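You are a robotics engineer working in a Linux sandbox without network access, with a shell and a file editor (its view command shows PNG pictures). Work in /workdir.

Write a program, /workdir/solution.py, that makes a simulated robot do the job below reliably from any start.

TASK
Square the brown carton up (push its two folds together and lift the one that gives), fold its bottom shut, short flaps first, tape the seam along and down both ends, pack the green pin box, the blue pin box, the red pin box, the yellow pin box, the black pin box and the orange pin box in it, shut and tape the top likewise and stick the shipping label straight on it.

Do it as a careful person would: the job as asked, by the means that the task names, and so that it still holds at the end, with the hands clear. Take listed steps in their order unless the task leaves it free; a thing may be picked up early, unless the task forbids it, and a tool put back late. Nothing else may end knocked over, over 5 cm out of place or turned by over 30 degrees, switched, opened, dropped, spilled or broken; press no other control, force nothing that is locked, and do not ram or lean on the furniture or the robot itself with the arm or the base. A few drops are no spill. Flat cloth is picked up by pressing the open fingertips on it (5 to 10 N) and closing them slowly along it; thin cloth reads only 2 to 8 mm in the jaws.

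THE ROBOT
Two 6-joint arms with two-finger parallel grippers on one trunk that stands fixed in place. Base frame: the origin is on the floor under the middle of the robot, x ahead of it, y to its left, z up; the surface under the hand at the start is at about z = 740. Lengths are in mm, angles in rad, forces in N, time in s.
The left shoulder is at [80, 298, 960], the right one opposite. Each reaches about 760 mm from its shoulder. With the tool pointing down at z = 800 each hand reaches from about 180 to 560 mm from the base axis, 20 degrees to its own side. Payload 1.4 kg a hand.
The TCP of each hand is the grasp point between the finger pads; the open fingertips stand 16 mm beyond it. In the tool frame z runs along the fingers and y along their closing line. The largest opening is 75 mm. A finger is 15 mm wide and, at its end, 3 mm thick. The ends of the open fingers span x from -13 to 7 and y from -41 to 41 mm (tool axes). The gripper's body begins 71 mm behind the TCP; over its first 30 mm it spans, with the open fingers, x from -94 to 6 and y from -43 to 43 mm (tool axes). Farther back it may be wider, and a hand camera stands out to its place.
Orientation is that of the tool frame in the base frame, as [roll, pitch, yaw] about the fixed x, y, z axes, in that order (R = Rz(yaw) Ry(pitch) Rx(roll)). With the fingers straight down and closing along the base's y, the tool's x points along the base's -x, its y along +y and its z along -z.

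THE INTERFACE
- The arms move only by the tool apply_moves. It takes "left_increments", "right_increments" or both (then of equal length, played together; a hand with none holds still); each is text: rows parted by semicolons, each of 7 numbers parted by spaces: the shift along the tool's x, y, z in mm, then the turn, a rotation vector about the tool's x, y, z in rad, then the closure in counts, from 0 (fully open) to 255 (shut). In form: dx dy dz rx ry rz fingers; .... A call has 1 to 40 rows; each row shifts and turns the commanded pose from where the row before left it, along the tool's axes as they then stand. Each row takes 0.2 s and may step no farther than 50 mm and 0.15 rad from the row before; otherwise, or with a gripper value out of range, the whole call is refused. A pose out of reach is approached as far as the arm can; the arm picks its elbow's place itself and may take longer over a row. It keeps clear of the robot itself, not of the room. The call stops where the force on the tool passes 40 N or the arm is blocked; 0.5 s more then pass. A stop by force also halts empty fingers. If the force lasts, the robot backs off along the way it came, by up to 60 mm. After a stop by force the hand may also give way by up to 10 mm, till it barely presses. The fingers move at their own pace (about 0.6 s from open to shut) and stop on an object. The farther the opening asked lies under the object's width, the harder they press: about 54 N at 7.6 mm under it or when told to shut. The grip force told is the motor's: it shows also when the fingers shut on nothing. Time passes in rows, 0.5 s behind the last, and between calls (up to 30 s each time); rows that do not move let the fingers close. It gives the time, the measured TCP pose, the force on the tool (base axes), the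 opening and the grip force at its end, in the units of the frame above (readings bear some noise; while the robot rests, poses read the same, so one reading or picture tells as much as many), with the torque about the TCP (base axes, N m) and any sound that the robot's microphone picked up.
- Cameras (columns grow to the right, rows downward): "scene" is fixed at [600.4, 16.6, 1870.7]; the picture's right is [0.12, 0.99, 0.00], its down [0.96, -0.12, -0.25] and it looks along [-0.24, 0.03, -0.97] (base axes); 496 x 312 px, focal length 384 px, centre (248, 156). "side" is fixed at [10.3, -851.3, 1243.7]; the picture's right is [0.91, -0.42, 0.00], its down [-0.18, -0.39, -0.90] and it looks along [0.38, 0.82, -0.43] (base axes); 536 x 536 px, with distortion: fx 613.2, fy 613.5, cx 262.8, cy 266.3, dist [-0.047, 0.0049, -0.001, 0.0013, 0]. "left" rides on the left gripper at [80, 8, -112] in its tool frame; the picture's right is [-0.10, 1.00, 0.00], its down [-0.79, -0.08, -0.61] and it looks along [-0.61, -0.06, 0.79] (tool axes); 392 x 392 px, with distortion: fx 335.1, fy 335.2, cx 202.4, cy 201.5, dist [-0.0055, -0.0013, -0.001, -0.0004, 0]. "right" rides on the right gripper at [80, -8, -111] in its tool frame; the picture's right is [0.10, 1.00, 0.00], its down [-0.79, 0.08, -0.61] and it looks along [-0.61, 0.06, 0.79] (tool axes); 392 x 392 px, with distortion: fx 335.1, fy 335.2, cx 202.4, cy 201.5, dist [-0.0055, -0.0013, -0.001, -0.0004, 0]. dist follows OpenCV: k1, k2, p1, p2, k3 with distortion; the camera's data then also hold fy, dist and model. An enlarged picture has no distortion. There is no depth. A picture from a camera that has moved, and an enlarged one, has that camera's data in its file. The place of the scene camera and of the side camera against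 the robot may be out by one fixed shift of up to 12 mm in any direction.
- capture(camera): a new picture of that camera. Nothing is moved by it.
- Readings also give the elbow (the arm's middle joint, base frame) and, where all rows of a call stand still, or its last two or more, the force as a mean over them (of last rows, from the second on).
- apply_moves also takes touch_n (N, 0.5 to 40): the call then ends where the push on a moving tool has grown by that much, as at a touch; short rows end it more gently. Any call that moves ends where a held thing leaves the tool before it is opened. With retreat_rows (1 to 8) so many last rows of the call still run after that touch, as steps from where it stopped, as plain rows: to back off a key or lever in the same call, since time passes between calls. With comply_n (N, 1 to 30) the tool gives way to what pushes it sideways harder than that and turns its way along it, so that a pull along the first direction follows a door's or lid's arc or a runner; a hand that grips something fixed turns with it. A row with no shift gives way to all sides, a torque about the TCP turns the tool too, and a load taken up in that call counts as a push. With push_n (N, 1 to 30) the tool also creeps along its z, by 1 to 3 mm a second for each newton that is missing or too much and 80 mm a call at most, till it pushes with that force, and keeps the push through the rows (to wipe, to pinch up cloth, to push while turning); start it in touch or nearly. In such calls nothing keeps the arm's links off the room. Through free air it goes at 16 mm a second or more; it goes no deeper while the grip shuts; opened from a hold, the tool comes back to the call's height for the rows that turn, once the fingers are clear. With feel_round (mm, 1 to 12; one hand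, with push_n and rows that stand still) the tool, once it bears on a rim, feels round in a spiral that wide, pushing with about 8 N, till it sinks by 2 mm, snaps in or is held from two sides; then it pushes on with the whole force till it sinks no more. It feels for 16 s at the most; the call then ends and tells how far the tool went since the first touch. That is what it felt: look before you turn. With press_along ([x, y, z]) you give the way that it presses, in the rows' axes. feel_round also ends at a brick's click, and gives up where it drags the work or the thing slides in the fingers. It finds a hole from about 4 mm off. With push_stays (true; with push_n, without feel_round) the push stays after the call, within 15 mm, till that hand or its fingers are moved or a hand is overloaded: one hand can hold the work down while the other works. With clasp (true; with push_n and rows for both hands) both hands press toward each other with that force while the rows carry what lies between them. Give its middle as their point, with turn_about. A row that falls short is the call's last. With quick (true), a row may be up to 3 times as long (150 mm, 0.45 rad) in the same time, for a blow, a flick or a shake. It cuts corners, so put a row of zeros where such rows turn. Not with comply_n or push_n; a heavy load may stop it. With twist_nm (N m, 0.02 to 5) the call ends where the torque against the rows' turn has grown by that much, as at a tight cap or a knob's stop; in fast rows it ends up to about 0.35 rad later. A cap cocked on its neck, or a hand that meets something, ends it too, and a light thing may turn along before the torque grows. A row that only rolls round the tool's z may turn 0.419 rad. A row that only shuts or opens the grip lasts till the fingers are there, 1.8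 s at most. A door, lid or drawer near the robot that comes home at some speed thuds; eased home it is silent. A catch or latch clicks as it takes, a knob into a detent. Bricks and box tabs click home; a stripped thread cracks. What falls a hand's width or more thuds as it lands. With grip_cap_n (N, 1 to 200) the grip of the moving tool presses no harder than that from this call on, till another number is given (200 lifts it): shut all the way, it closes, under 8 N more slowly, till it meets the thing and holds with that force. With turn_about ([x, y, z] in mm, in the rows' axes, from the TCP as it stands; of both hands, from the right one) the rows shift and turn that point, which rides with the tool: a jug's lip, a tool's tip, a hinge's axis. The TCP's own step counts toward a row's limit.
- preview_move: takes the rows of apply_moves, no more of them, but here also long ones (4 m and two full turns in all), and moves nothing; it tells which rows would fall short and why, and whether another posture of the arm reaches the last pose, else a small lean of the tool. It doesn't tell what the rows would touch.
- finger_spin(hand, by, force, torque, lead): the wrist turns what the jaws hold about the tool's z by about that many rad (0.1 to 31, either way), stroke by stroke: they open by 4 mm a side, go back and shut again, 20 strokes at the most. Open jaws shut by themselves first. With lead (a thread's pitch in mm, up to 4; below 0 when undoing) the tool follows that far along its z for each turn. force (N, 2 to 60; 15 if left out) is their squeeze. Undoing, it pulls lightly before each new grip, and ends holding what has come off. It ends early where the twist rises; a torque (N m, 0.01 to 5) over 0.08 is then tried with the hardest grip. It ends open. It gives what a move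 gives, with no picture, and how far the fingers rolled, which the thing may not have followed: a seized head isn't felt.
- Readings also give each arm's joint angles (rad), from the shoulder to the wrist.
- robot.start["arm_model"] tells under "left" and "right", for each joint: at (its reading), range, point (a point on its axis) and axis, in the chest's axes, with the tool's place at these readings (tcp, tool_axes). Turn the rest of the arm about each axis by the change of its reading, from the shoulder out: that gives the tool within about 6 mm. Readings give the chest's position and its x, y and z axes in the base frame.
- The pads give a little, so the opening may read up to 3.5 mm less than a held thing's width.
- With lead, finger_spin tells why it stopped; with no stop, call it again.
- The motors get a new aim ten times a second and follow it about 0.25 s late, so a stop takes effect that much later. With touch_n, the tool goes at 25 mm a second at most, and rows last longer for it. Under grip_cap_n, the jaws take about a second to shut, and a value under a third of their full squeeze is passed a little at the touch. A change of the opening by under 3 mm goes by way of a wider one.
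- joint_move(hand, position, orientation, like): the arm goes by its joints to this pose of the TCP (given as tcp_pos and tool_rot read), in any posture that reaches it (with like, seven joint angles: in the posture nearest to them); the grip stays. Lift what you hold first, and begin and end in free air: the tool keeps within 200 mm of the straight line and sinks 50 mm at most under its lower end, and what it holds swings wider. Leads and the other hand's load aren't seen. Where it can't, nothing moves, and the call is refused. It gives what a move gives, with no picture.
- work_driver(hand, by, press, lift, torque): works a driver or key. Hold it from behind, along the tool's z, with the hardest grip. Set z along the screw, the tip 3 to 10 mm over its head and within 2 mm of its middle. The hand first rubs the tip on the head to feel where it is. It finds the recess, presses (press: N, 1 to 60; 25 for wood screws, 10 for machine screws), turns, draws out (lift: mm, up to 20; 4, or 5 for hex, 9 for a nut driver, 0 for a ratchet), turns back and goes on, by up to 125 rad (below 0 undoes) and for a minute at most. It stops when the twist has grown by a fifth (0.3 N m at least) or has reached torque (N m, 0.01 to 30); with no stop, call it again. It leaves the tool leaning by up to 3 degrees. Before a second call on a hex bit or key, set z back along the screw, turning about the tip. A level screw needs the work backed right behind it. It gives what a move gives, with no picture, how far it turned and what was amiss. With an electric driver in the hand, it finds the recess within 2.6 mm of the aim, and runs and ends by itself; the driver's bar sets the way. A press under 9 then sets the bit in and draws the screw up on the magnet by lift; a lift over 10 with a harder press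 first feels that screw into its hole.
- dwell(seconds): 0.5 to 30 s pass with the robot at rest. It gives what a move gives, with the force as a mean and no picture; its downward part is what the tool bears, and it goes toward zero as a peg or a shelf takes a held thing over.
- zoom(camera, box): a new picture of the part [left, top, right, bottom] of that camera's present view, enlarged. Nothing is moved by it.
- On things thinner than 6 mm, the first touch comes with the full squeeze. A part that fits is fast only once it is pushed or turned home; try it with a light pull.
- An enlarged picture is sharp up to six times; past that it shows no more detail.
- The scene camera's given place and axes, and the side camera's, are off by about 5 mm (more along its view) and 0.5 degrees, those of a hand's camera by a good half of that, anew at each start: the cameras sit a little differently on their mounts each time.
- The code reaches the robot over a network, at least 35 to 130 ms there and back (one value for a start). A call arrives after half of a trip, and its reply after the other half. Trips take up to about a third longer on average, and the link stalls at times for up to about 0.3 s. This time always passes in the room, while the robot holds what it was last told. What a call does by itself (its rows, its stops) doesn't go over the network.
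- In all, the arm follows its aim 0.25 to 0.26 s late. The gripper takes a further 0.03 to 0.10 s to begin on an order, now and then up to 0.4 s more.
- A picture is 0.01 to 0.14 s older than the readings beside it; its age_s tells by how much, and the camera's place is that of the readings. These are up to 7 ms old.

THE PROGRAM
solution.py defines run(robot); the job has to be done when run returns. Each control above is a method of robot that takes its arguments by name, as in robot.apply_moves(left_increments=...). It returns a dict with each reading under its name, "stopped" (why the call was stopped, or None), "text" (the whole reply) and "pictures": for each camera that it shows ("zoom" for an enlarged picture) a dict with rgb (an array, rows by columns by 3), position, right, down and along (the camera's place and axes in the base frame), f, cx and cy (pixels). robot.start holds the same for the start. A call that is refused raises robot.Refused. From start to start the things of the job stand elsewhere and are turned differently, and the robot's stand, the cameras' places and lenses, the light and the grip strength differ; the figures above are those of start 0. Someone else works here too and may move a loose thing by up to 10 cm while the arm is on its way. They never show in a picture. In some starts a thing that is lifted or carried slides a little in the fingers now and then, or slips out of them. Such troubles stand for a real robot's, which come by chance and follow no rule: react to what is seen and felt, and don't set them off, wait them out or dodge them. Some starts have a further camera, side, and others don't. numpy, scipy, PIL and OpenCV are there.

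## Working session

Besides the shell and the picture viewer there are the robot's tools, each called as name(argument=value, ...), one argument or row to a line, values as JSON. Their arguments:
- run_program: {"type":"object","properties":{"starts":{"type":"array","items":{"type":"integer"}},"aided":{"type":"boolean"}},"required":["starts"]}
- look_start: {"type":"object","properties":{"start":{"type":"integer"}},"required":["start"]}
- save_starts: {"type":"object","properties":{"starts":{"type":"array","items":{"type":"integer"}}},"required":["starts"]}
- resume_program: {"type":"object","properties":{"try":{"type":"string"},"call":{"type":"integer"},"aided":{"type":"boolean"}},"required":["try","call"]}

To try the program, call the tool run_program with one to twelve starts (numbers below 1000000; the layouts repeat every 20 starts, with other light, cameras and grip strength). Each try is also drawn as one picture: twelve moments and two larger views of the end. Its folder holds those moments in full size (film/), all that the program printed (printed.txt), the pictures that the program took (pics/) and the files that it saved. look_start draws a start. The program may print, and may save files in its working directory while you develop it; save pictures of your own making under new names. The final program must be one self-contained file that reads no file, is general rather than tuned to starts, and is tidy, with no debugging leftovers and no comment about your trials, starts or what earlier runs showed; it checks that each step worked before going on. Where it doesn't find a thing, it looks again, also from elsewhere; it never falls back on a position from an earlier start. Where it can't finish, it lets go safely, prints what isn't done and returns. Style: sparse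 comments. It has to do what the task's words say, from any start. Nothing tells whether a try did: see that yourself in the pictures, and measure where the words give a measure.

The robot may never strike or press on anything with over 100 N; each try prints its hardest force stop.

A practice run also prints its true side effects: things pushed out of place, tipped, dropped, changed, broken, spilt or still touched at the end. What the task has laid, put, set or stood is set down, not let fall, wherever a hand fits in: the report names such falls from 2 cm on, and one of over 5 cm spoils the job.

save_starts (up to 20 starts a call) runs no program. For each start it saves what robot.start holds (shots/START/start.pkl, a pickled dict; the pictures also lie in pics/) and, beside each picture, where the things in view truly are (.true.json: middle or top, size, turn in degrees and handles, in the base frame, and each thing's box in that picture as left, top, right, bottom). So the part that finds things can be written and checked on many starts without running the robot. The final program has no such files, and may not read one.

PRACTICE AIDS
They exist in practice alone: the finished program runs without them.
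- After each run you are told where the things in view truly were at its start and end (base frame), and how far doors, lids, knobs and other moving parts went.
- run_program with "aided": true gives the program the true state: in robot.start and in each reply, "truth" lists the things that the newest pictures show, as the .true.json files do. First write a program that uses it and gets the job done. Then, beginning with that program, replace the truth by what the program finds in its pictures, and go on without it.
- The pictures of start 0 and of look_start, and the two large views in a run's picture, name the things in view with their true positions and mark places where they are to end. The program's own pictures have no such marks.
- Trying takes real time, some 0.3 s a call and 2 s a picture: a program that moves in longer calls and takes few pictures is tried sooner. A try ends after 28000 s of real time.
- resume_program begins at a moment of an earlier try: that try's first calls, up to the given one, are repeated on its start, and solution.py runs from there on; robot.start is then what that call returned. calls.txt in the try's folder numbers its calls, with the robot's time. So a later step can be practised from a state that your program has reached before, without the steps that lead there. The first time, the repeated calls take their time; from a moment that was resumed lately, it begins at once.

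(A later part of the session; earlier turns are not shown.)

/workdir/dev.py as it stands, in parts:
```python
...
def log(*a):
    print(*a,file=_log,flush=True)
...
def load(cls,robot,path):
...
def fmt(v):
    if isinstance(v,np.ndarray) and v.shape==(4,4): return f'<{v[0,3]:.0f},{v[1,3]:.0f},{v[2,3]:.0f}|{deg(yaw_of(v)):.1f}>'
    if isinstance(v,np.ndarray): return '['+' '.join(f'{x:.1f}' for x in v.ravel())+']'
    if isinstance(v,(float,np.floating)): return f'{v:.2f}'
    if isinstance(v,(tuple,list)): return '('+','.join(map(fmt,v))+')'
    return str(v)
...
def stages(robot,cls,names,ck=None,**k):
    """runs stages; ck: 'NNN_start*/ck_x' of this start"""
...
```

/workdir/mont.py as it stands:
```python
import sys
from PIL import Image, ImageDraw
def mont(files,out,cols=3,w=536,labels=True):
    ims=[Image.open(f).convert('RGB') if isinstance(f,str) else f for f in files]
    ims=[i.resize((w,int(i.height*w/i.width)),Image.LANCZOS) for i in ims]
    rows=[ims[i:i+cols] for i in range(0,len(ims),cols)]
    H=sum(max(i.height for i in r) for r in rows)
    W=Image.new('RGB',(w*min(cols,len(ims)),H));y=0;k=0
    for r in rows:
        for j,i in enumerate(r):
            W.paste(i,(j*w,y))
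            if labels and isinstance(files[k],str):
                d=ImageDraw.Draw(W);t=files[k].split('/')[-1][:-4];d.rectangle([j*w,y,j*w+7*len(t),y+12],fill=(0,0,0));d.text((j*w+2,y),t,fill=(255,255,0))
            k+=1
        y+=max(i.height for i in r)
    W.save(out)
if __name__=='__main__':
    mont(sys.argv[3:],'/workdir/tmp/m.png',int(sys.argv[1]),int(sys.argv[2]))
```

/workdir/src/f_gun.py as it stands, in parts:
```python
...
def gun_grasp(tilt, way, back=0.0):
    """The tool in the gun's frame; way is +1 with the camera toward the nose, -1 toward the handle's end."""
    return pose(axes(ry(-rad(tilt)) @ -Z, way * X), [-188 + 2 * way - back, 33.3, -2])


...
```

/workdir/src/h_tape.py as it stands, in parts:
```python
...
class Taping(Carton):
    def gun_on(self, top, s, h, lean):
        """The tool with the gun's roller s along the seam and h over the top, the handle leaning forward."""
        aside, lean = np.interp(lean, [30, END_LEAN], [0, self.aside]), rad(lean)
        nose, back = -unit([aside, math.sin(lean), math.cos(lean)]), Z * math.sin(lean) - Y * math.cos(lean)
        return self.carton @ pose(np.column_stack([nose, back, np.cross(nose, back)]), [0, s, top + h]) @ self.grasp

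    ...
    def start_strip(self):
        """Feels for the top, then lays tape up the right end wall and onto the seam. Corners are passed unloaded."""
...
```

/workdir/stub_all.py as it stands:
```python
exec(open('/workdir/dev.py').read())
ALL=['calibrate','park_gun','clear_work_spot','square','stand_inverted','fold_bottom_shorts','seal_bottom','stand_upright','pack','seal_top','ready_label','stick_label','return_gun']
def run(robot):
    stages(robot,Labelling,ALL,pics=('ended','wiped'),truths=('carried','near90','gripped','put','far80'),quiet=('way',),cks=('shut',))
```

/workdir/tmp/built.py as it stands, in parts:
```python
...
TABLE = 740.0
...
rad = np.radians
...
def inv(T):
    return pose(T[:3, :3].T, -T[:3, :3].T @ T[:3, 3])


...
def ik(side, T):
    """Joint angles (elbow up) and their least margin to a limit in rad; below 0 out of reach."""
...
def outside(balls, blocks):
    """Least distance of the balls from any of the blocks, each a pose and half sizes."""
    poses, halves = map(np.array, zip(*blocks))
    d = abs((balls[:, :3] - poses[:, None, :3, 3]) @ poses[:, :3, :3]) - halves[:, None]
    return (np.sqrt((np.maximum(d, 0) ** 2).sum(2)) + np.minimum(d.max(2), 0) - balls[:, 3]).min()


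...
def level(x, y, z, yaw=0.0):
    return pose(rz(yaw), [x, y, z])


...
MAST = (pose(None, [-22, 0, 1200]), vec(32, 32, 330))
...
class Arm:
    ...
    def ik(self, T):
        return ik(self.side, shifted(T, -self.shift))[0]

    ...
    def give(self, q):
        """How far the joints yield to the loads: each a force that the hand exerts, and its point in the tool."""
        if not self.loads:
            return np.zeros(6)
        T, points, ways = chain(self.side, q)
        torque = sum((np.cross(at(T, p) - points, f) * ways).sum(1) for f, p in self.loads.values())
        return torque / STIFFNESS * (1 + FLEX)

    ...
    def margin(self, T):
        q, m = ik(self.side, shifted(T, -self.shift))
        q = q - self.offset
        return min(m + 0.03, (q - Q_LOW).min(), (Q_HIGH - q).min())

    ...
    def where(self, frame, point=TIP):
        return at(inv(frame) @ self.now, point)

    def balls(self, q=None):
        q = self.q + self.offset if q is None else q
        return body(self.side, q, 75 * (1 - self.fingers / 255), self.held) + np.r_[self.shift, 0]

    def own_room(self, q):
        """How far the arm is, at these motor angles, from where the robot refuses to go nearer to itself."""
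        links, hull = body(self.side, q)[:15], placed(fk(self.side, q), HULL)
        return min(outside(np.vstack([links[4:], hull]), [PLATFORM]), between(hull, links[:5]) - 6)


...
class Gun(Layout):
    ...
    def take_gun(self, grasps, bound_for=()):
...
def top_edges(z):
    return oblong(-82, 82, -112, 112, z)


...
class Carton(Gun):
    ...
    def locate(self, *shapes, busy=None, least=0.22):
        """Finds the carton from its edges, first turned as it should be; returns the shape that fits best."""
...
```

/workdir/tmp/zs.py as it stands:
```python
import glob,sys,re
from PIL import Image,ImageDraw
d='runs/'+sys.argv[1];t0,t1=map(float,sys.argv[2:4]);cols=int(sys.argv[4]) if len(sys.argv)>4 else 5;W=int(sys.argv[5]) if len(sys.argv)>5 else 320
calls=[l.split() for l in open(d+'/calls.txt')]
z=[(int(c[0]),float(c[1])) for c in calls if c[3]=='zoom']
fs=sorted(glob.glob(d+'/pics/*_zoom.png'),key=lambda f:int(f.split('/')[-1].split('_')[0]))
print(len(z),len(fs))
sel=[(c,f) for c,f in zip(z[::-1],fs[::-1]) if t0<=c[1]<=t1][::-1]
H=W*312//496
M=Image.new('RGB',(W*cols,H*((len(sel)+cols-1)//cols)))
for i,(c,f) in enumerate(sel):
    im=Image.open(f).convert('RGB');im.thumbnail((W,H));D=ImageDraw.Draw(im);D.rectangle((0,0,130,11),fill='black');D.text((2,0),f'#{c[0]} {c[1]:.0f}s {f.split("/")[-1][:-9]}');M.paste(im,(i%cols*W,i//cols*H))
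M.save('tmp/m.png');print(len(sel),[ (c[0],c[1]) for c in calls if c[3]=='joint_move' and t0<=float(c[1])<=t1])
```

View /workdir/tmp/m.png

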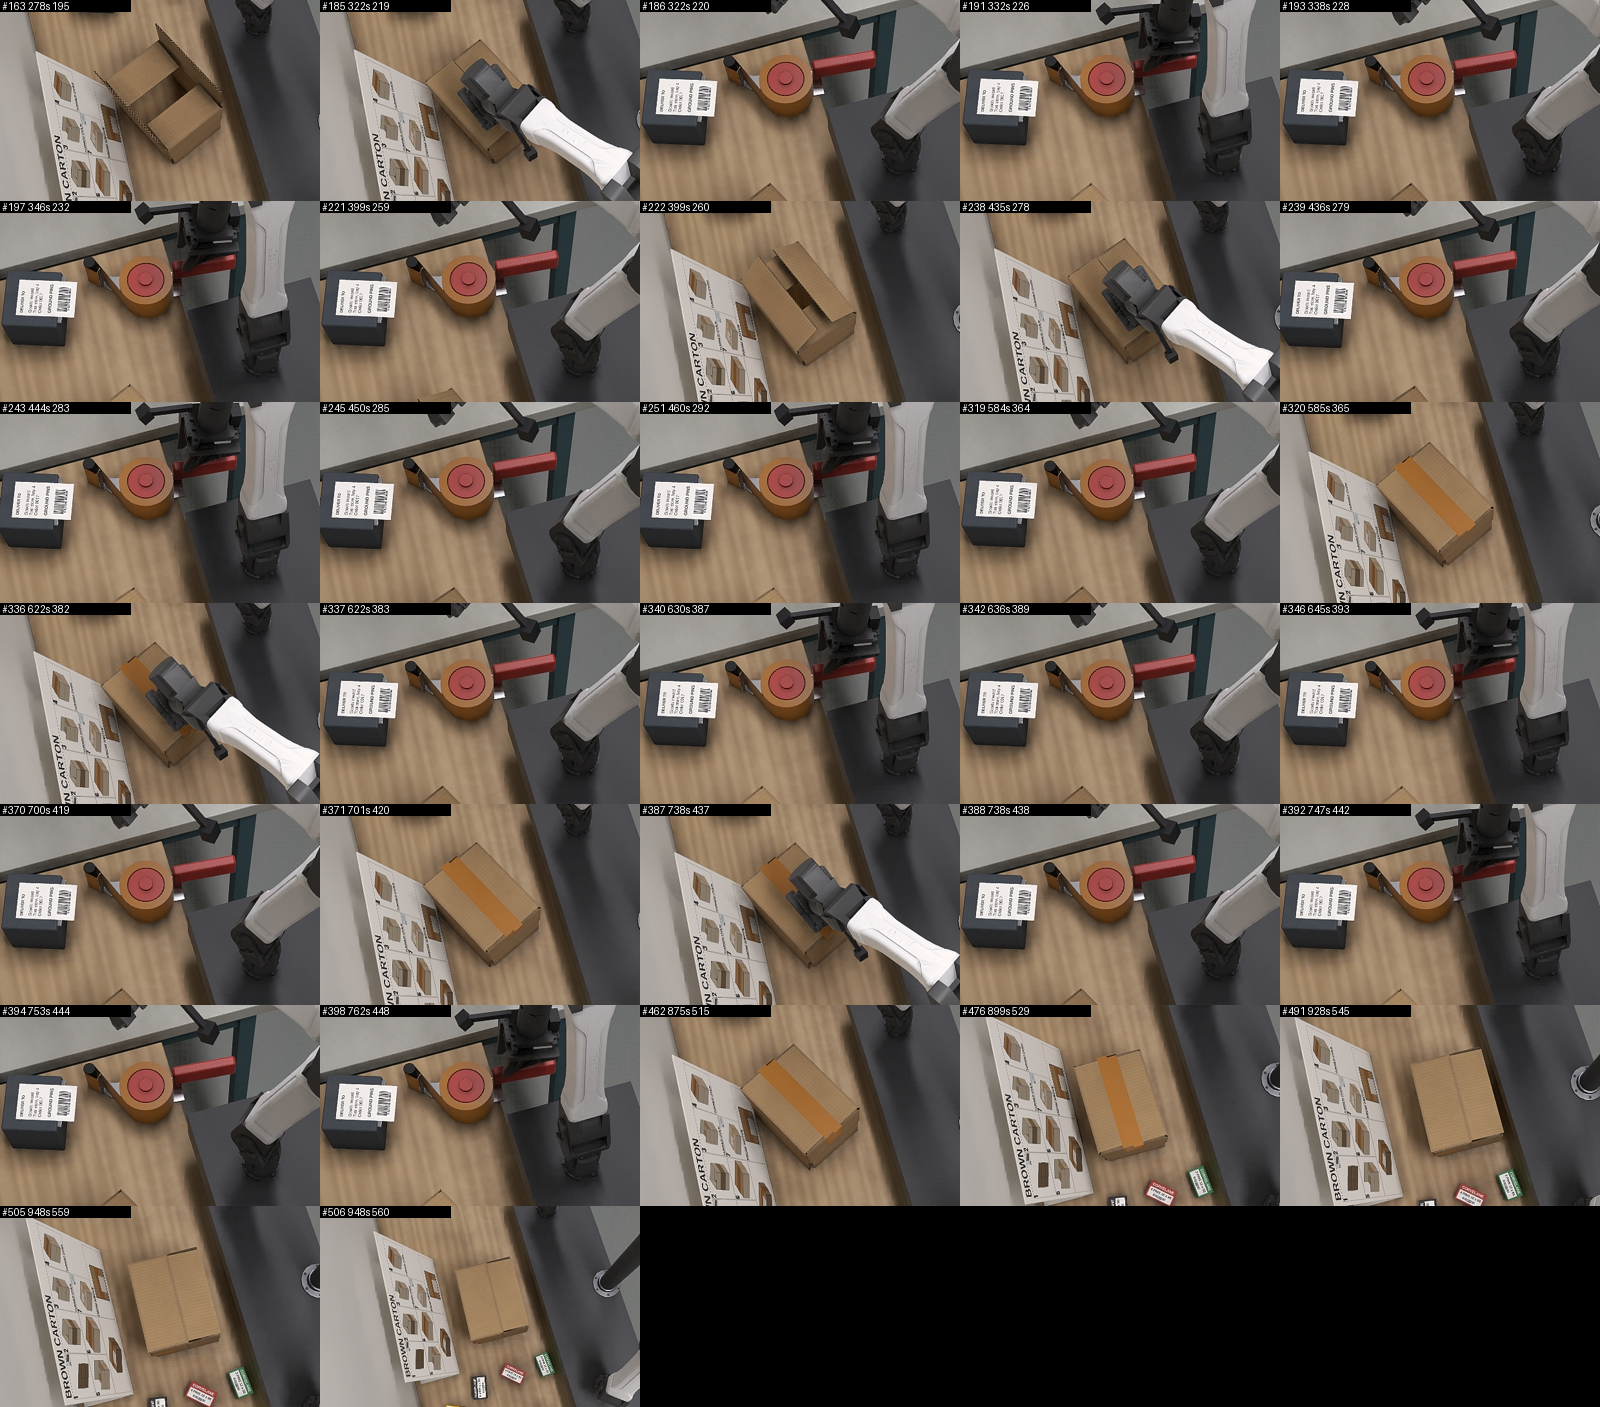

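```bash
cd /workdir && for d in runs/071_*; do echo "$d: $(grep joint_move $d/calls.txt | tail -n +3 | awk '{printf "#%s@%s ",$1,$2}')"; done; cat > solution.py <<'E'
exec(open('/workdir/stub_all.py').read())
def run(robot):
    stages(robot,Labelling,ALL[:8],pics=('ended',),truths=('carried','near90','gripped'),quiet=('way','nearseg'),cks=('shut',))
E
python3 tmp/zs.py 071_start159 0 0 >/dev/null 2>&1
```

```text
runs/071_start140: #140@247.7 #141@248.5 
runs/071_start141: #134@218.7 #135@219.4 #200@331.8 #204@340.9 #404@676.2 #407@678.8 #463@765.9 #466@769.0 
runs/071_start142: #616@1080.4 #624@1093.7 
runs/071_start144: #148@252.0 #149@252.8 #206@367.3 #219@393.1 #354@665.2 #368@694.7 
runs/071_start146: #170@263.8 #171@264.5 
runs/071_start148: #135@239.9 #136@240.7 #318@568.7 #321@571.4 
runs/071_start149: #149@262.8 #150@263.6 #409@705.2 #412@707.8 #430@737.3 #433@740.0 #468@790.0 #471@792.7 
runs/071_start151: #133@220.5 #134@221.3 
runs/071_start152: 
runs/071_start156: 
runs/071_start158: #164@274.1 #165@274.9 
runs/071_start159: #162@286.8 #165@293.5 #296@545.0 #297@545.8 
```

run_program(
  starts=[144],
  aided=true,
)

```text
start 144: the program ran to its end; ended at 704 s after 399 calls; force stops 0; side effects: none; picture: runs/072_start144/film.png
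truly, at the start (base frame, mm): brown carton middle [304.0, -27.0, 742.0], turned -82.0 degrees; pin box middle [208.0, 188.0, 755.0], turned 95.0 degrees; brown carton inside top [262.0, -33.0, 823.0], turned -82.0 degrees; pin box middle [288.0, 354.0, 755.0], turned 60.0 degrees; pin box middle [316.0, 188.0, 755.0], turned 138.0 degrees; pin box middle [529.0, 259.0, 755.0], turned -24.0 degrees; pin box middle [435.0, 201.0, 755.0], turned -101.0 degrees; pin box middle [562.0, 366.0, 755.0], turned -151.0 degrees; shipping label middle [413.0, -562.0, 815.0], turned -109.0 degrees; brown carton left wall middle [300.0, 3.0, 748.0], turned to 2.0 degrees (shut 90.0, open 0.0); brown carton left bottom flap middle [215.0, -9.0, 748.0], turned to 0.0 degrees (shut 90.0, open 0.0); brown carton front bottom flap middle [216.0, -39.0, 742.0], turned to 0.0 degrees (shut 90.0, open 0.0); brown carton left top flap middle [384.0, 15.0, 748.0], turned to 0.0 degrees (shut 90.0, open 0.0); brown carton front top flap middle [392.0, -15.0, 742.0], turned to 0.0 degrees (shut 90.0, open 0.0); brown carton back wall middle [326.0, -185.0, 751.0], turned to 178.0 degrees (shut 90.0, open 0.0); brown carton back bottom flap middle [238.0, -198.0, 751.0], turned to 0.0 degrees (shut 90.0, open 0.0)
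truly, at the end (base frame, mm): brown carton middle [383.0, -48.0, 790.0], turned -92.0 degrees; pin box middle [208.0, 188.0, 755.0], turned 95.0 degrees; brown carton inside top [301.0, -45.0, 748.0], turned -92.0 degrees; pin box middle [288.0, 354.0, 755.0], turned 60.0 degrees; pin box middle [316.0, 188.0, 755.0], turned 138.0 degrees; pin box middle [529.0, 259.0, 755.0], turned -24.0 degrees; pin box middle [435.0, 201.0, 755.0], turned -101.0 degrees; pin box middle [562.0, 366.0, 755.0], turned -151.0 degrees; shipping label middle [413.0, -562.0, 815.0], turned -109.0 degrees; red tape gun middle [175.0, -563.0, 769.0], turned -5.0 degrees; label feeder middle [438.0, -571.0, 777.0], turned -109.0 degrees; brown carton right top flap middle [297.0, -160.0, 875.0], turned to -0.0 degrees (shut 90.0, open 0.0); brown carton right wall middle [297.0, -160.0, 790.0], turned to 87.7 degrees (shut 90.0, open 0.0)
truly, parts that move: brown carton left wall turns from 90 (shut) to 0 (open) degrees: 2 at the start, 2 to 135 on the way, 87.7 at the end; brown carton left bottom flap turns from 90 (shut) to 0 (open) degrees: 0 at the start, 0 to 172 on the way, 90.4 at the end; brown carton front bottom flap turns from 90 (shut) to 0 (open) degrees: 0 at the start, -7.4 to 90.4 on the way, 90.2 at the end; brown carton left top flap turns from 90 (shut) to 0 (open) degrees: 0 at the start, 0 to 0 on the way, 0 at the end; brown carton front top flap turns from 90 (shut) to 0 (open) degrees: 0 at the start, -0.3 to 7.5 on the way, 6 at the end; brown carton back wall turns from 90 (shut) to 0 (open) degrees: 178 at the start, 45 to 178 on the way, 92.3 at the end; brown carton back bottom flap turns from 90 (shut) to 0 (open) degrees: 0 at the start, -22.5 to 90.5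 on the way, 90.1 at the end; brown carton back top flap turns from 90 (shut) to 0 (open) degrees: 0 at the start, -6.2 to 0.2 on the way, -6.2 at the end
```

```bash
cd /workdir && awk '/CHECKPOINT fold_bottom/{f=1} f' runs/072_start144/log.txt | cut -c1-170 | head -120
```

```text
CHECKPOINT fold_bottom_shorts call 151 t 253.1
253s #152 locate 0 (0.45) 0.00 <320,-37,740|1.0> from <320,-37,740|1.3> C[236, -46, 869] yaw-88 tilt90 gun[180, -562, 769] yaw-6 tilt0 rbf=96
253s #152 clasp (81.50,0,50) 0.90 
265s #158 drawing 2.90 
277s #165 locate 0 (0.42) 0.00 <334,-153,740|24.1> from <336,-160,740|26.0> C[261, -195, 869] yaw-64 tilt90 gun[180, -562, 769] yaw-6 tilt0 rbf=96 rightW=88
286s #170 pinch 2.80 
289s #171 far55 
289s #171 clasp (40,0.70,90) 0.65 
300s #175 far80 [7.6 37.1 184.3] 
302s #176 far90 [32.1 38.1 184.6] 
313s #183 near90 [32.3 38.1 183.4] [-26.7 -59.9 180.4] C[257, -191, 869] yaw-66 tilt90 backW=92 lbf=94 leftW=88 rbf=96 rightW=88
CHECKPOINT shut185 call 185 t 316.9
317s #185 shut [6.5 37.9 183.8] 
320s #187 locate 0 (0.27) 0.00 <326,-152,740|23.8> from <334,-153,740|24.1> C[255, -192, 869] yaw-66 tilt90 backW=92 lbf=94 leftW=88 rbf=96
329s #192 above 1.00 False 
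344s #198 above 1.00 False 
   STOP 206 stopped in row 2 (right hand): the arm was blocked; the commanded pose [0.0, 0.1, 0.4] [-0.6, 0.1, -2.0]
364s #208 failed stopped in row 2 (right hand): the arm was blocked; the commanded pose is now the measured C[257, -198, 869] yaw-66 tilt90 gun[370, -260, 1080] yaw-79 ti
   SOUND 211 ['heard: snap']
397s #226 locate 0 (0.39) 0.00 <343,-144,740|15.8> from <326,-152,740|23.8> C[269, -170, 869] yaw-74 tilt90 bbf=53 fbf=53 gun[175, -561, 769] yaw-5 tilt0 lbf=94 rbf=96
397s #226 clasp (60,35,0) 1.00 
397s #226 clasp (60,35,0) 1.00 
397s #226 clasp (60,35,0) 1.00 
397s #226 clasp (60,35,0) 1.00 
410s #232 clasped [-0.0 110.0 3.6] [3.3 -115.7 -0.1] 
414s #237 carried [7.4 112.1 3.6] [-0.4 -112.6 -0.4] C[271, -198, 869] yaw-65 tilt90 backW=92 bbf=53 fbf=53 lbf=94 leftW=88 rbf=96
422s #241 locate 0 (0.39) 0.00 <341,-160,740|24.5> from <336,-160,740|26.0> C[269, -198, 869] yaw-65 tilt90 bbf=53 fbf=53 gun[175, -561, 769] yaw-5 tilt0 lbf=94 rbf=96
428s #242 clasp (47,0.70,90) 0.68 
440s #246 far80 [28.4 48.6 184.6] 
441s #247 far90 [30.1 48.5 183.5] 
453s #254 near90 [10.5 49.5 181.1] [-24.8 -65.6 177.5] C[251, -208, 866] yaw-65 tilt90 backW=92 lbf=94 leftW=88 rbf=96
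CHECKPOINT shut256 call 256 t 456.3
456s #256 shut [-7.6 50.5 182.4] 
460s #258 locate 0 (0.15) 0.00 <339,-158,740|24.8> from <341,-160,740|24.5> C[257, -205, 868] yaw-65 tilt90 backW=92 lbf=94 leftW=88 rbf=96
468s #262 above 1.00 False 
483s #268 above 1.00 False 
505s #278 roll -92 12 [-5.2 -88.4 8.5] [2.6 -2.1 0.0] 3 
506s #279 roll -92 12 [-3.4 -89.6 8.8] [4.3 -3.6 0.0] 3 
507s #280 roll -100 28 [1.8 -100.0 22.4] [4.3 -3.6 0.0] 3 
508s #281 roll -145 20 [-3.5 -140.4 11.6] [4.3 -3.6 0.0] 3 
   SOUND 282 ['heard: snap']
510s #282 roll -145 -52.00 [2.3 -144.5 -48.4] [3.0 -3.9 -2.1] 3 
511s #283 roll -127 -52.00 [3.0 -131.5 -53.2] [1.5 -3.9 -1.4] 0 
513s #284 roll -125 -52.00 [2.6 -125.7 -50.5] [0.2 0.0 -2.3] 0 
514s #285 roll -125 -38 [0.5 -122.8 -43.1] [-0.1 0.0 0.8] 1 
516s #286 roll -125 -25 [1.2 -122.5 -26.0] [-0.7 0.0 1.4] 2 
517s #287 roll -125 -13 [-0.1 -122.6 -13.0] [-0.6 0.0 1.3] 3 
517s #287 wall 
518s #288 roll -125 -13 [-0.0 -122.5 -11.2] [-0.6 0.0 0.3] 3 
519s #289 roll -125 -13 [-0.4 -124.4 -11.0] [-0.4 0.0 -0.9] 3 
520s #290 roll -124 6 [-2.4 -125.0 1.3] [0.8 0.0 1.9] 3 
521s #291 roll -114 15 [-1.3 -115.0 10.4] [1.6 0.6 4.7] 3 
522s #292 roll -104 15 [-0.9 -103.7 12.7] [2.1 0.4 6.1] 3 
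523s #293 roll -104 12 [-1.9 -101.7 11.6] [3.1 -1.0 0.0] 3 
525s #294 roll -104 12 [-1.5 -101.8 11.3] [3.8 -2.3 0.0] 4 
526s #295 roll -80 12 [1.2 -81.0 11.2] [3.2 -1.7 0.0] 5 
528s #296 roll -55 12 [0.9 -55.7 12.0] [2.8 -1.3 0.0] 6 
528s #296 started 0.00 
529s #297 clasp (90,1.10,1.30,0) 1.00 
537s #301 roll -15 12 [-0.5 -11.0 11.7] [3.0 -3.7 0.0] 8 
540s #302 roll 25 12 [2.5 25.3 10.6] [1.8 -3.9 0.0] 9 
542s #303 roll 55 12 [1.6 51.7 9.6] [1.0 -1.9 0.0] 11 
545s #304 roll 80 12 [-0.7 75.7 9.6] [1.3 0.7 0.0] 12 
546s #305 roll 93 12 [-0.0 93.5 9.2] [1.3 0.4 0.0] 13 
547s #306 roll 103 12 [0.9 101.8 9.3] [0.9 1.1 0.0] 14 
547s #306 laid 
548s #307 roll 103 12 [-0.2 102.0 9.8] [1.0 1.7 0.0] 14 
549s #308 roll 103 12 [-1.5 99.3 12.4] [1.8 3.9 0.0] 14 
550s #309 roll 120 12 [0.1 115.2 12.3] [1.7 6.8 0.0] 14 
551s #310 roll 130 2 [-0.2 125.6 3.5] [1.8 9.4 -0.9] 14 
552s #311 roll 130 -10 [1.9 134.6 -5.5] [0.7 6.6 -3.6] 14 
554s #312 roll 127 -10 [-2.1 128.9 -15.7] [1.7 0.0 -0.2] 14 
555s #313 roll 127 -10 [-1.7 127.9 -13.2] [2.6 0.0 1.7] 15 
556s #314 roll 127 -26 [-1.2 128.9 -22.4] [3.2 0.0 -0.4] 15 
558s #315 roll 127 -42 [-0.6 129.1 -40.0] [3.5 0.0 -1.6] 15 
560s #316 roll 127 -54.00 [-0.8 129.3 -54.1] [3.9 0.0 -1.6] 0 
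560s #316 down 
562s #317 roll 127 -52.00 [-1.7 123.1 -50.9] [4.7 0.0 -2.3] 1 
   SOUND 318 ['heard: snap']
564s #318 roll 127 -52.00 [-0.8 124.2 -50.5] [5.1 0.0 -3.2] 1 
564s #319 roll 138 -52.00 [1.9 134.1 -54.5] [4.0 2.3 -1.7] 1 
566s #320 roll 150 -10 [0.7 149.1 -17.2] [3.6 2.9 2.6] 1 
568s #321 roll 150 60 [2.0 152.9 58.8] [2.4 1.1 3.4] 1 
568s #322 ended True C[263, -210, 868] yaw-63 tilt90 backW=92 gun[291, -61, 1120] yaw-68 tilt90 lbf=94 leftW=88
CHECKPOINT seal_bottom call 333 t 591.1
597s #335 locate 0 (0.35) 0.00 <334,-161,740|28.2> from <340,-160,740|24.8> C[267, -207, 868] yaw-61 tilt90 ftf=8 gun[175, -563, 769] yaw-5 tilt0 rbf=95 rightW=88
597s #335 clasp (60,35,0) 1.00 
597s #335 clasp (60,35,0) 1.00 
597s #335 clasp (60,35,0) 1.00 
597s #335 clasp (60,35,0) 1.00 
608s #339 clasped [0.4 111.0 5.4] [2.3 -115.2 -0.6] 
613s #344 carried [3.5 110.7 -0.1] [2.8 -112.0 2.7] C[269, -45, 870] yaw-89 tilt90 lbf=94 leftW=88 rbf=95 rightW=88
621s #348 locate 0 (0.38) 0.00 <346,-39,740|-1.1> from <343,-40,740|0.0> C[267, -44, 869] yaw-89 tilt90 gun[175, -563, 769] yaw-5 tilt0 rbf=95 rightW=88
621s #348 clasp (35,55,0) 0.86 
621s #348 clasp (27,60,0) 0.67 
633s #354 clasped [-2.9 111.1 8.0] [1.9 -112.9 6.3] 
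644s #362 carried [-8.3 111.0 -0.9] [-9.0 -111.4 3.3] C[326, -44, 906] yaw-90 tilt179 leftW=88 rightW=88
651s #366 locate 0 (0.39) 0.00 <310,-39,740|0.2> from <315,-40,740|0.0> C[326, -44, 906] yaw-90 tilt179 gun[175, -563, 769] yaw-5 tilt0 rightW=88
651s #366 clasp (60,35,0) 1.00 
651s #366 clasp (60,35,0) 1.00 
651s #366 clasp (60,35,0) 1.00 
651s #366 clasp (60,35,0) 1.00 
661s #371 clasped [0.4 111.6 0.7] [-0.1 -112.2 1.2] 
665s #376 carried [-2.8 111.1 -2.4] [-6.8 -111.0 -4.6] C[356, -45, 907] yaw-92 tilt178 ftf=6 leftW=88 rightW=88
672s #380 locate 0 (0.28) 0.00 <340,-41,740|-1.6> from <343,-40,740|0.0> C[356, -46, 907] yaw-91 tilt178 gun[175, -563, 769] yaw-5 tilt0 rightW=88
672s #381 locate 0 (0.28,0.28) 0.00 <340,-41,740|-1.6> from <343,-40,740|0.0> C[356, -46, 907] yaw-91 tilt178 gun[175, -563, 769] yaw-5 tilt0
672s #381 clasp (45,55,0) 0.56 
672s #381 clasp (27,50,0) 0.75 
685s #387 clasped [4.5 111.6 10.5] [-2.1 -112.4 2.3] 
696s #395 carried [-1.1 110.4 1.8] [-4.9 -112.7 -5.3] C[383, -47, 790] yaw-92 tilt90 leftW=88 rightW=88
704s #399 locate 0 (0.46) 0.00 <290,-41,740|0.1> from <300,-40,740|0.0> C[383, -48, 790] yaw-92 tilt90 gun[175, -563, 769] yaw-5 tilt0 rightW=88
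CHECKPOINT stand_upright call 399 t 704.0
```

```bash
cd /workdir; cat > tmp/bl.py <<'E'
exec(open('/workdir/dev.py').read())
j=load(Labelling,None,'072_start144/ck_shut185')
R=j.R;j.aside=0;j.top=180
np.set_printoptions(precision=2)
print('offset',R.offset)
for tilt in (8,0):
  j.grasp=gun_grasp(tilt,1)
  for loc in [(326,-152,23.8),(339,-158,24.8),(336,-160,26),(336,-160,29),(326,-152,27)]:
    j.carton=level(loc[0],loc[1],TABLE,rad(loc[2]))
    o=[]
    for p in [(-100,70,12),(-92,26,12),(-92,12,12),(-145,-52,12),(-15,12,18),(55,12,38),(130,0,52)]:
        T=j.gun_on(180,*p);q=R.ik(T);b=R.balls(q)
        o.append(f"{R.margin(T):.2f}/{R.own_room(q-R.offset):.0f}/{outside(b,[MAST]):.0f}")
    print(tilt,loc,o,R.ik(j.gun_on(180,-92,26,12))-R.offset)
E
python3 tmp/bl.py; python3 mont.py 2 600 runs/072_start144/s0[12]_failed*; sed -n 1,14p src/f_gun.py
```

```text
offset [-0.01  0.    0.    0.09 -0.02 -0.03]
8 (326, -152, 23.8) ['0.77/173/223', '0.69/141/225', '0.66/133/225', '0.43/131/185', '0.65/121/182', '0.42/153/59', '0.21/149/11'] [ 0.09 -0.84  2.33  0.13  1.29 -0.22]
8 (339, -158, 24.8) ['0.83/185/217', '0.74/154/222', '0.68/146/222', '0.46/148/184', '0.66/128/198', '0.48/151/72', '0.25/149/19'] [ 0.03 -0.78  2.32  0.09  1.21 -0.23]
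8 (336, -160, 26) ['0.83/185/213', '0.74/154/220', '0.68/146/220', '0.47/150/182', '0.65/125/200', '0.49/146/69', '0.25/149/12'] [-0.   -0.78  2.31  0.09  1.16 -0.24]
8 (336, -160, 29) ['0.86/191/209', '0.75/160/215', '0.69/153/215', '0.49/160/184', '0.65/126/207', '0.53/138/68', '0.27/149/-1'] [-0.03 -0.75  2.3   0.08  1.08 -0.26]
8 (326, -152, 27) ['0.80/179/219', '0.72/148/223', '0.67/139/223', '0.45/142/184', '0.65/121/190', '0.45/145/57', '0.23/149/-0'] [ 0.04 -0.81  2.32  0.12  1.19 -0.24]
0 (326, -152, 23.8) ['0.70/169/217', '0.58/140/223', '0.52/132/222', '0.30/136/176', '0.51/119/186', '0.49/147/62', '0.31/139/11'] [ 0.04 -0.91  2.48 -0.09  1.2  -0.18]
0 (339, -158, 24.8) ['0.76/181/210', '0.59/153/217', '0.53/146/217', '0.33/153/178', '0.51/127/202', '0.56/147/76', '0.35/139/18'] [-0.02 -0.84  2.46 -0.15  1.13 -0.18]
0 (336, -160, 26) ['0.76/181/205', '0.59/153/212', '0.53/146/212', '0.33/155/176', '0.51/124/205', '0.54/141/74', '0.35/139/11'] [-0.05 -0.84  2.46 -0.15  1.08 -0.18]
0 (336, -160, 29) ['0.79/188/201', '0.60/159/208', '0.54/153/208', '0.36/165/180', '0.51/125/211', '0.51/134/76', '0.37/139/1'] [-0.09 -0.8   2.45 -0.17  0.99 -0.18]
0 (326, -152, 27) ['0.73/175/211', '0.58/146/218', '0.53/139/218', '0.32/147/177', '0.50/120/195', '0.54/140/62', '0.33/139/-2'] [-0.01 -0.88  2.47 -0.12  1.1  -0.18]


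GUN_WEIGHT, GUN_MIDDLE, HANDLE_WIDTH = 4.8, vec(-125, 45, 0), 21.5


def gun_grasp(tilt, way, back=0.0):
    """The tool in the gun's frame; way is +1 with the camera toward the nose, -1 toward the handle's end."""
    return pose(axes(ry(-rad(tilt)) @ -Z, way * X), [-188 + 2 * way - back, 33.3, -2])


PLAIN_GRASPS = [gun_grasp(tilt, -1) for tilt in (25, 16, 35)]
SLIDING_GRASPS = [gun_grasp(tilt, -1, 18 - 1.3 * tilt) for tilt in (0, -8, -16)]

Traceback (most recent call last):
  File "/workdir/mont.py", line 18, in <module>
    mont(sys.argv[3:],'/workdir/tmp/m.png',int(sys.argv[1]),int(sys.argv[2]))
    ~~~~^^^^^^^^^^^^^^^^^^^^^^^^^^^^^^^^^^^^^^^^^^^^^^^^^^^^^^^^^^^^^^^^^^^^^
  File "/workdir/mont.py", line 4, in mont
    ims=[Image.open(f).convert('RGB') if isinstance(f,str) else f for f in files]
         ~~~~~~~~~~^^^
FileNotFoundError: [Errno 2] No such file or directory: 'runs/072_start144/s0[12]_failed*'
```

View /workdir/tmp/m.png

```bash
cd /workdir && ls runs/072_start144/*.png; python3 mont.py 2 700 runs/072_start144/s*_failed*; sed -n 114,196p src/f_gun.py
```

```text
runs/072_start144/film.png
runs/072_start144/s01_locate.png
runs/072_start144/s02_locate.png
runs/072_start144/s03_locate.png
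runs/072_start144/s04_failed_side.png
runs/072_start144/s05_failed.png
runs/072_start144/s06_locate.png
runs/072_start144/s07_ended_side.png
runs/072_start144/s08_locate.png
runs/072_start144/s09_locate.png
    def grip_gun(self, grasps, bound_for=()):
        R = self.R
        looked_twice = False
        for _ in range(4):
            R.fingers = counts(50)
            H, ease = self.grasp_for([self.gun, *bound_for], grasps)
            need(ease > 0 or H is not self.taping_grasp, "the hand has no room over the tape gun")
            T, middle = self.gun @ H, at(self.gun, [-140, 45, 0])
            self.travel({R: shifted(T, 80 * Z)})
            self.move({R: shifted(T, 50 * Z)})
            self.settle(R)
            view, before = self.scene_view(middle, 280), self.gun
            self.note("above", ease, gun_stays(view, before), view)
            if gun_stays(view, before) or looked_twice:
                break
            self.look_for_gun()
            looked_twice = gap_between(before, self.gun)[0] < 8
        if self.gun_home is None:
            self.gun_home = self.gun
        need(not self.move({R: T}, step=15, touch_n=18), "the hand met something over the tape gun")
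        self.settle(R, tries=2)
        self.grip(R, 0, grip_cap_n=200)
        need(self.holds(R, HANDLE_WIDTH), "the tape gun's handle was missed")
        return H

    def slide_gun(self):
        """Shifts the gun away from the robot, whose own body is in the hand's way."""
        R = self.R
        H = self.grip_gun(SLIDING_GRASPS)
        G = self.handy_spot(self.gun, (25, 35, 45, 55))
        R.push(2 * G[:3, 0])
        self.move({R: G @ H}, step=8, rest=2)
        R.push()
        self.let_go_gun(G, H)

    def take_gun(self, grasps, bound_for=()):
        R = self.R
        self.look_for_gun()
        R.fingers = counts(50)
        if grasps is PLAIN_GRASPS and self.grasp_for([self.gun], grasps)[1] < min(
                0.4, self.grasp_for([self.gun], SLIDING_GRASPS)[1]):
            self.slide_gun()
            self.look_for_gun()
        H = self.grasp = self.grip_gun(grasps, bound_for)
        R.held, R.loads["weight"] = placed(inv(H), GUN_BALLS), (GUN_WEIGHT * Z, at(inv(H), GUN_MIDDLE))
        del self.blocks["gun"]
        self.move({R: shifted(self.gun @ H, 70 * Z)}, step=15)
        need(self.holds(R, HANDLE_WIDTH), "the tape gun slipped from the fingers")

    def lay_gun(self, G):
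        R, T = self.R, G @ self.grasp
        self.travel({R: shifted(T, 70 * Z)})
        self.move({R: shifted(T, 25 * Z)})
        self.settle(R)
        self.move({R: T}, step=8)
        R.loads, R.held = {}, None
        self.let_go_gun(G, self.grasp)

    def let_go_gun(self, G, H):
        self.move({self.R: G @ H}, rest=2)
        self.set_gun(G)
        self.grip(self.R, 50)
        self.move({self.R: shifted(G @ H, 80 * Z)})

    def put_gun_down(self):
        """Lays the gun on its spot if it is still in the hand."""
        R = self.R
        for _ in range(3):
            if self.gun_taken and self.holds(R, HANDLE_WIDTH):
                succeeds(self.lay_gun, self.gun_spot)
        if self.gun_taken:
            self.set_gun(level(*at(R.now @ inv(self.grasp), GUN_MIDDLE)[:2], TABLE + 29) @ pose(None, -GUN_MIDDLE))
            super().withdraw(R)

    def withdraw(self, *arms):
        R = self.R
        if R in arms and self.gun_taken:
            R.push()
            self.rise(R, 50)
            self.put_gun_down()
        super().withdraw(*arms)

    def move_gun(self, G):
```

View /workdir/tmp/m.png

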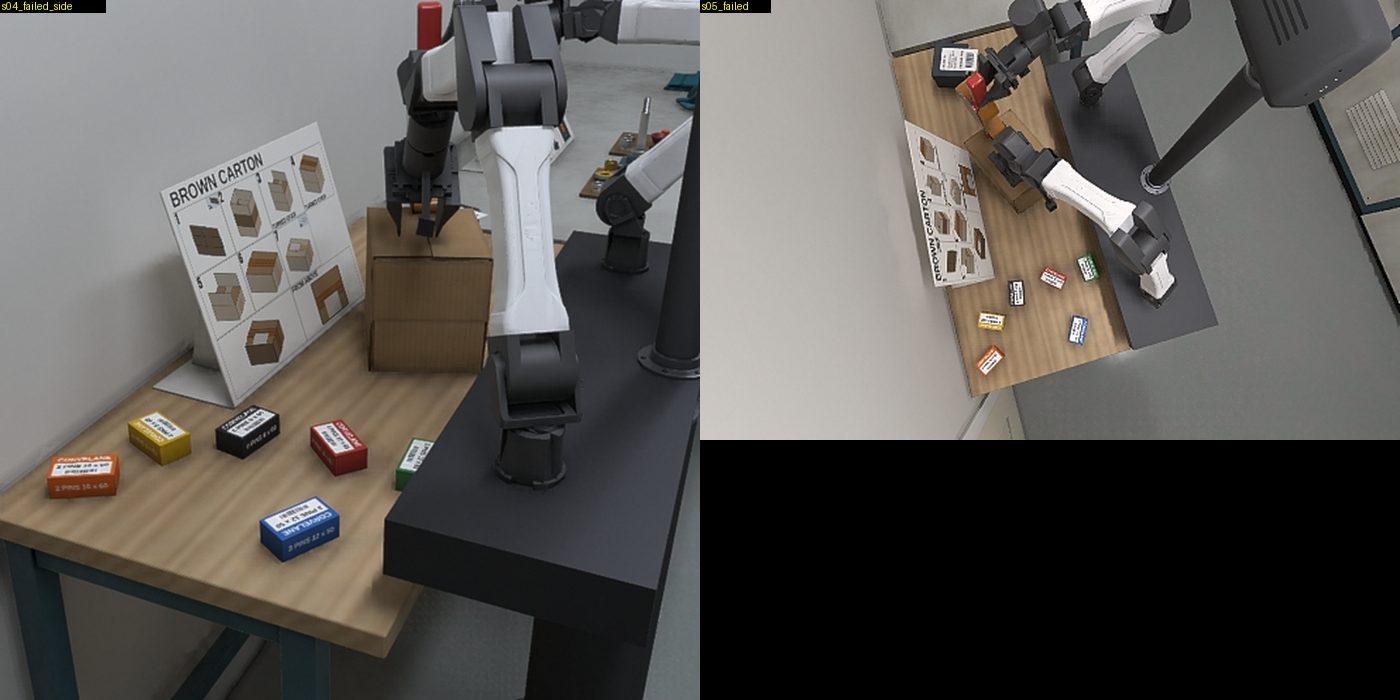

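```bash
cd /workdir && cat > solution.py <<'E'
exec(open('/workdir/stub_all.py').read())
def go(j):
    j.top,j.aside=180,0.
    j.locate(top_edges(180)+[(0,0,-110,110,180)],busy=j.L,least=.13)
    j.take_gun([j.taping_grasp])
    took=j.took;R=j.R
    def t(r):
        took(r);np.set_printoptions(precision=2)
        log(j.robot.n,'roller',fmt(R.where(j.carton,inv(j.grasp)[:3,3])-180*Z),'q',R.q,'bias',R.bias,'give',R.give(R.q),'F',R.force,j.heard[-30:])
        if r['stopped']: log(r['text'][:500])
    j.took=t
    try: j.start_strip()
    finally: del j.took
def run(robot):
    stages(robot,Labelling,[go],'072_start144/ck_shut185',quiet=('way','roll'))
E
```

```text
(no output)
```

resume_program(
  try="072_start144",
  call=185,
  aided=true,
)

```text
start 144: the program ran to its end; ended at 363 s after 21 calls; force stops 0; side effects: pk gun is still touched; picture: runs/073_start144/film.png
truly, at the start (base frame, mm): brown carton middle [304.0, -27.0, 742.0], turned -82.0 degrees; pin box middle [208.0, 188.0, 755.0], turned 95.0 degrees; brown carton inside top [262.0, -33.0, 823.0], turned -82.0 degrees; pin box middle [288.0, 354.0, 755.0], turned 60.0 degrees; pin box middle [316.0, 188.0, 755.0], turned 138.0 degrees; pin box middle [529.0, 259.0, 755.0], turned -24.0 degrees; pin box middle [435.0, 201.0, 755.0], turned -101.0 degrees; pin box middle [562.0, 366.0, 755.0], turned -151.0 degrees; shipping label middle [413.0, -562.0, 815.0], turned -109.0 degrees; brown carton left wall middle [300.0, 3.0, 748.0], turned to 2.0 degrees (shut 90.0, open 0.0); brown carton left bottom flap middle [215.0, -9.0, 748.0], turned to 0.0 degrees (shut 90.0, open 0.0); brown carton front bottom flap middle [216.0, -39.0, 742.0], turned to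 0.0 degrees (shut 90.0, open 0.0); brown carton left top flap middle [384.0, 15.0, 748.0], turned to 0.0 degrees (shut 90.0, open 0.0); brown carton front top flap middle [392.0, -15.0, 742.0], turned to 0.0 degrees (shut 90.0, open 0.0); brown carton back wall middle [326.0, -185.0, 751.0], turned to 178.0 degrees (shut 90.0, open 0.0); brown carton back bottom flap middle [238.0, -198.0, 751.0], turned to 0.0 degrees (shut 90.0, open 0.0)
truly, at the end (base frame, mm): brown carton middle [257.0, -196.0, 869.0], turned -66.0 degrees; pin box middle [208.0, 188.0, 755.0], turned 95.0 degrees; pin box middle [288.0, 354.0, 755.0], turned 60.0 degrees; pin box middle [316.0, 188.0, 755.0], turned 138.0 degrees; pin box middle [529.0, 259.0, 755.0], turned -24.0 degrees; pin box middle [435.0, 201.0, 755.0], turned -101.0 degrees; pin box middle [562.0, 366.0, 755.0], turned -151.0 degrees; shipping label middle [413.0, -562.0, 815.0], turned -109.0 degrees; brown carton left bottom flap middle [303.0, -101.0, 910.0], turned to 94.3 degrees (shut 90.0, open 0.0); brown carton back bottom flap middle [372.0, -151.0, 917.0], turned to 90.3 degrees (shut 90.0, open 0.0); red tape gun middle [369.0, -260.0, 1079.0], turned -80.0 degrees; brown carton front bottom flap middle [294.0, -180.0, 917.0], turned to 90.2 degrees (shut 90.0, open 0.0); brown carton left wall middle [287.0, -63.0, 869.0], turned to 87.7 degrees (shut 90.0, open 0.0); brown carton back wall middle [409.0, -135.0, 869.0], turned to 92.3 degrees (shut 90.0, open 0.0); brown carton left top flap middle [287.0, -63.0, 784.0], turned to 0.0 degrees (shut 90.0, open 0.0); brown carton back top flap middle [410.0, -135.0, 780.0], turned to -0.7 degrees (shut 90.0, open 0.0)
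truly, parts that move: brown carton left wall turns from 90 (shut) to 0 (open) degrees: 2 at the start, 2 to 135 on the way, 87.7 at the end; brown carton left bottom flap turns from 90 (shut) to 0 (open) degrees: 0 at the start, 0 to 172 on the way, 94.3 at the end; brown carton front bottom flap turns from 90 (shut) to 0 (open) degrees: 0 at the start, -7.4 to 90.4 on the way, 90.2 at the end; brown carton left top flap turns from 90 (shut) to 0 (open) degrees: 0 at the start, 0 to 0 on the way, 0 at the end; brown carton front top flap turns from 90 (shut) to 0 (open) degrees: 0 at the start, -0.3 to 4.3 on the way, 3.3 at the end; brown carton back wall turns from 90 (shut) to 0 (open) degrees: 178 at the start, 45 to 178 on the way, 92.3 at the end; brown carton back bottom flap turns from 90 (shut) to 0 (open) degrees: 0 at the start, -22.5 to 90.5 on the way, 90.3 at the end; brown carton back top flap turns from 90 (shut) to 0 (open) degrees: 0 at the start, -0.8 to 3 on the way, -0.7 at the end
```

```bash
cd /workdir; head -24 runs/073_start144/log.txt | cut -c1-260
```

```text
320s #187 locate 0 (0.27) 0.00 <326,-152,740|23.8> from <334,-153,740|24.1> C[255, -192, 869] yaw-66 tilt90 backW=92 lbf=94 leftW=88 rbf=96 rightW=88
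329s #192 above 1.00 False 
344s #198 above 1.00 False 
202 roller [-124.1 -136.4 43.7] q [-0.37 -0.78  2.04  0.65  1.4  -0.1 ] bias [-0.    0.    0.01  0.   -0.01  0.  ] give [ 0.   -0.01 -0.03 -0.1  -0.   -0.01] F [ 0.  -0.3 -2.9] 
203 roller [4.8 -94.0 65.9] q [ 0.04 -0.77  2.15  0.25  1.23 -0.22] bias [-0.    0.    0.01  0.   -0.01  0.  ] give [ 0.   -0.02 -0.03 -0.12 -0.   -0.02] F [-1.4 -1.7 -6.3] 
   STOP 204 stopped in row 2 (right hand): the arm was blocked; the commanded pose [0.1, 0.3, 0.2] [0.3, -0.4, -0.7]
204 roller [-15.6 -82.6 8.2] q [ 0.09 -0.83  2.32  0.19  1.28 -0.2 ] bias [-0.    0.    0.01  0.   -0.01  0.  ] give [ 0.   -0.02 -0.03 -0.12 -0.   -0.01] F [ 0.3 -0.4 -0.7] heard: rip
t: 362.3
left_tcp_pos: [323.2, -117.6, 942.8]
left_tool_rot: [-3.129, 0.627, 2.049]
left_force: [0.1, 0.3, 0.2]
left_moment: [-0.05, -0.04, 0.0]
left_finger_gap: 50.3
left_gripper_force: 0.0
left_joint angles: [0.991, 0.468, 0.0, 1.473, 0.578, 1.499, -0.082]
left_elbow: [137.0, 183.2, 1196.1]
right_tcp_pos: [350.5, -235.6, 1147.4]
right_tool_rot: [-2.152, 1.368, -1.766]
right_force: [0.3, -0.4, -0.7]
right_moment: [0.15, 0.07, 0.0]
right_finger_gap: 21.6
right_gripper_force: 55.0
right_joint ang
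GAVE UP in <function go at 0x7f2760c3fba0> stopped in row 2 (right hand): the arm was blocked; the commanded pose is now the measured one
```

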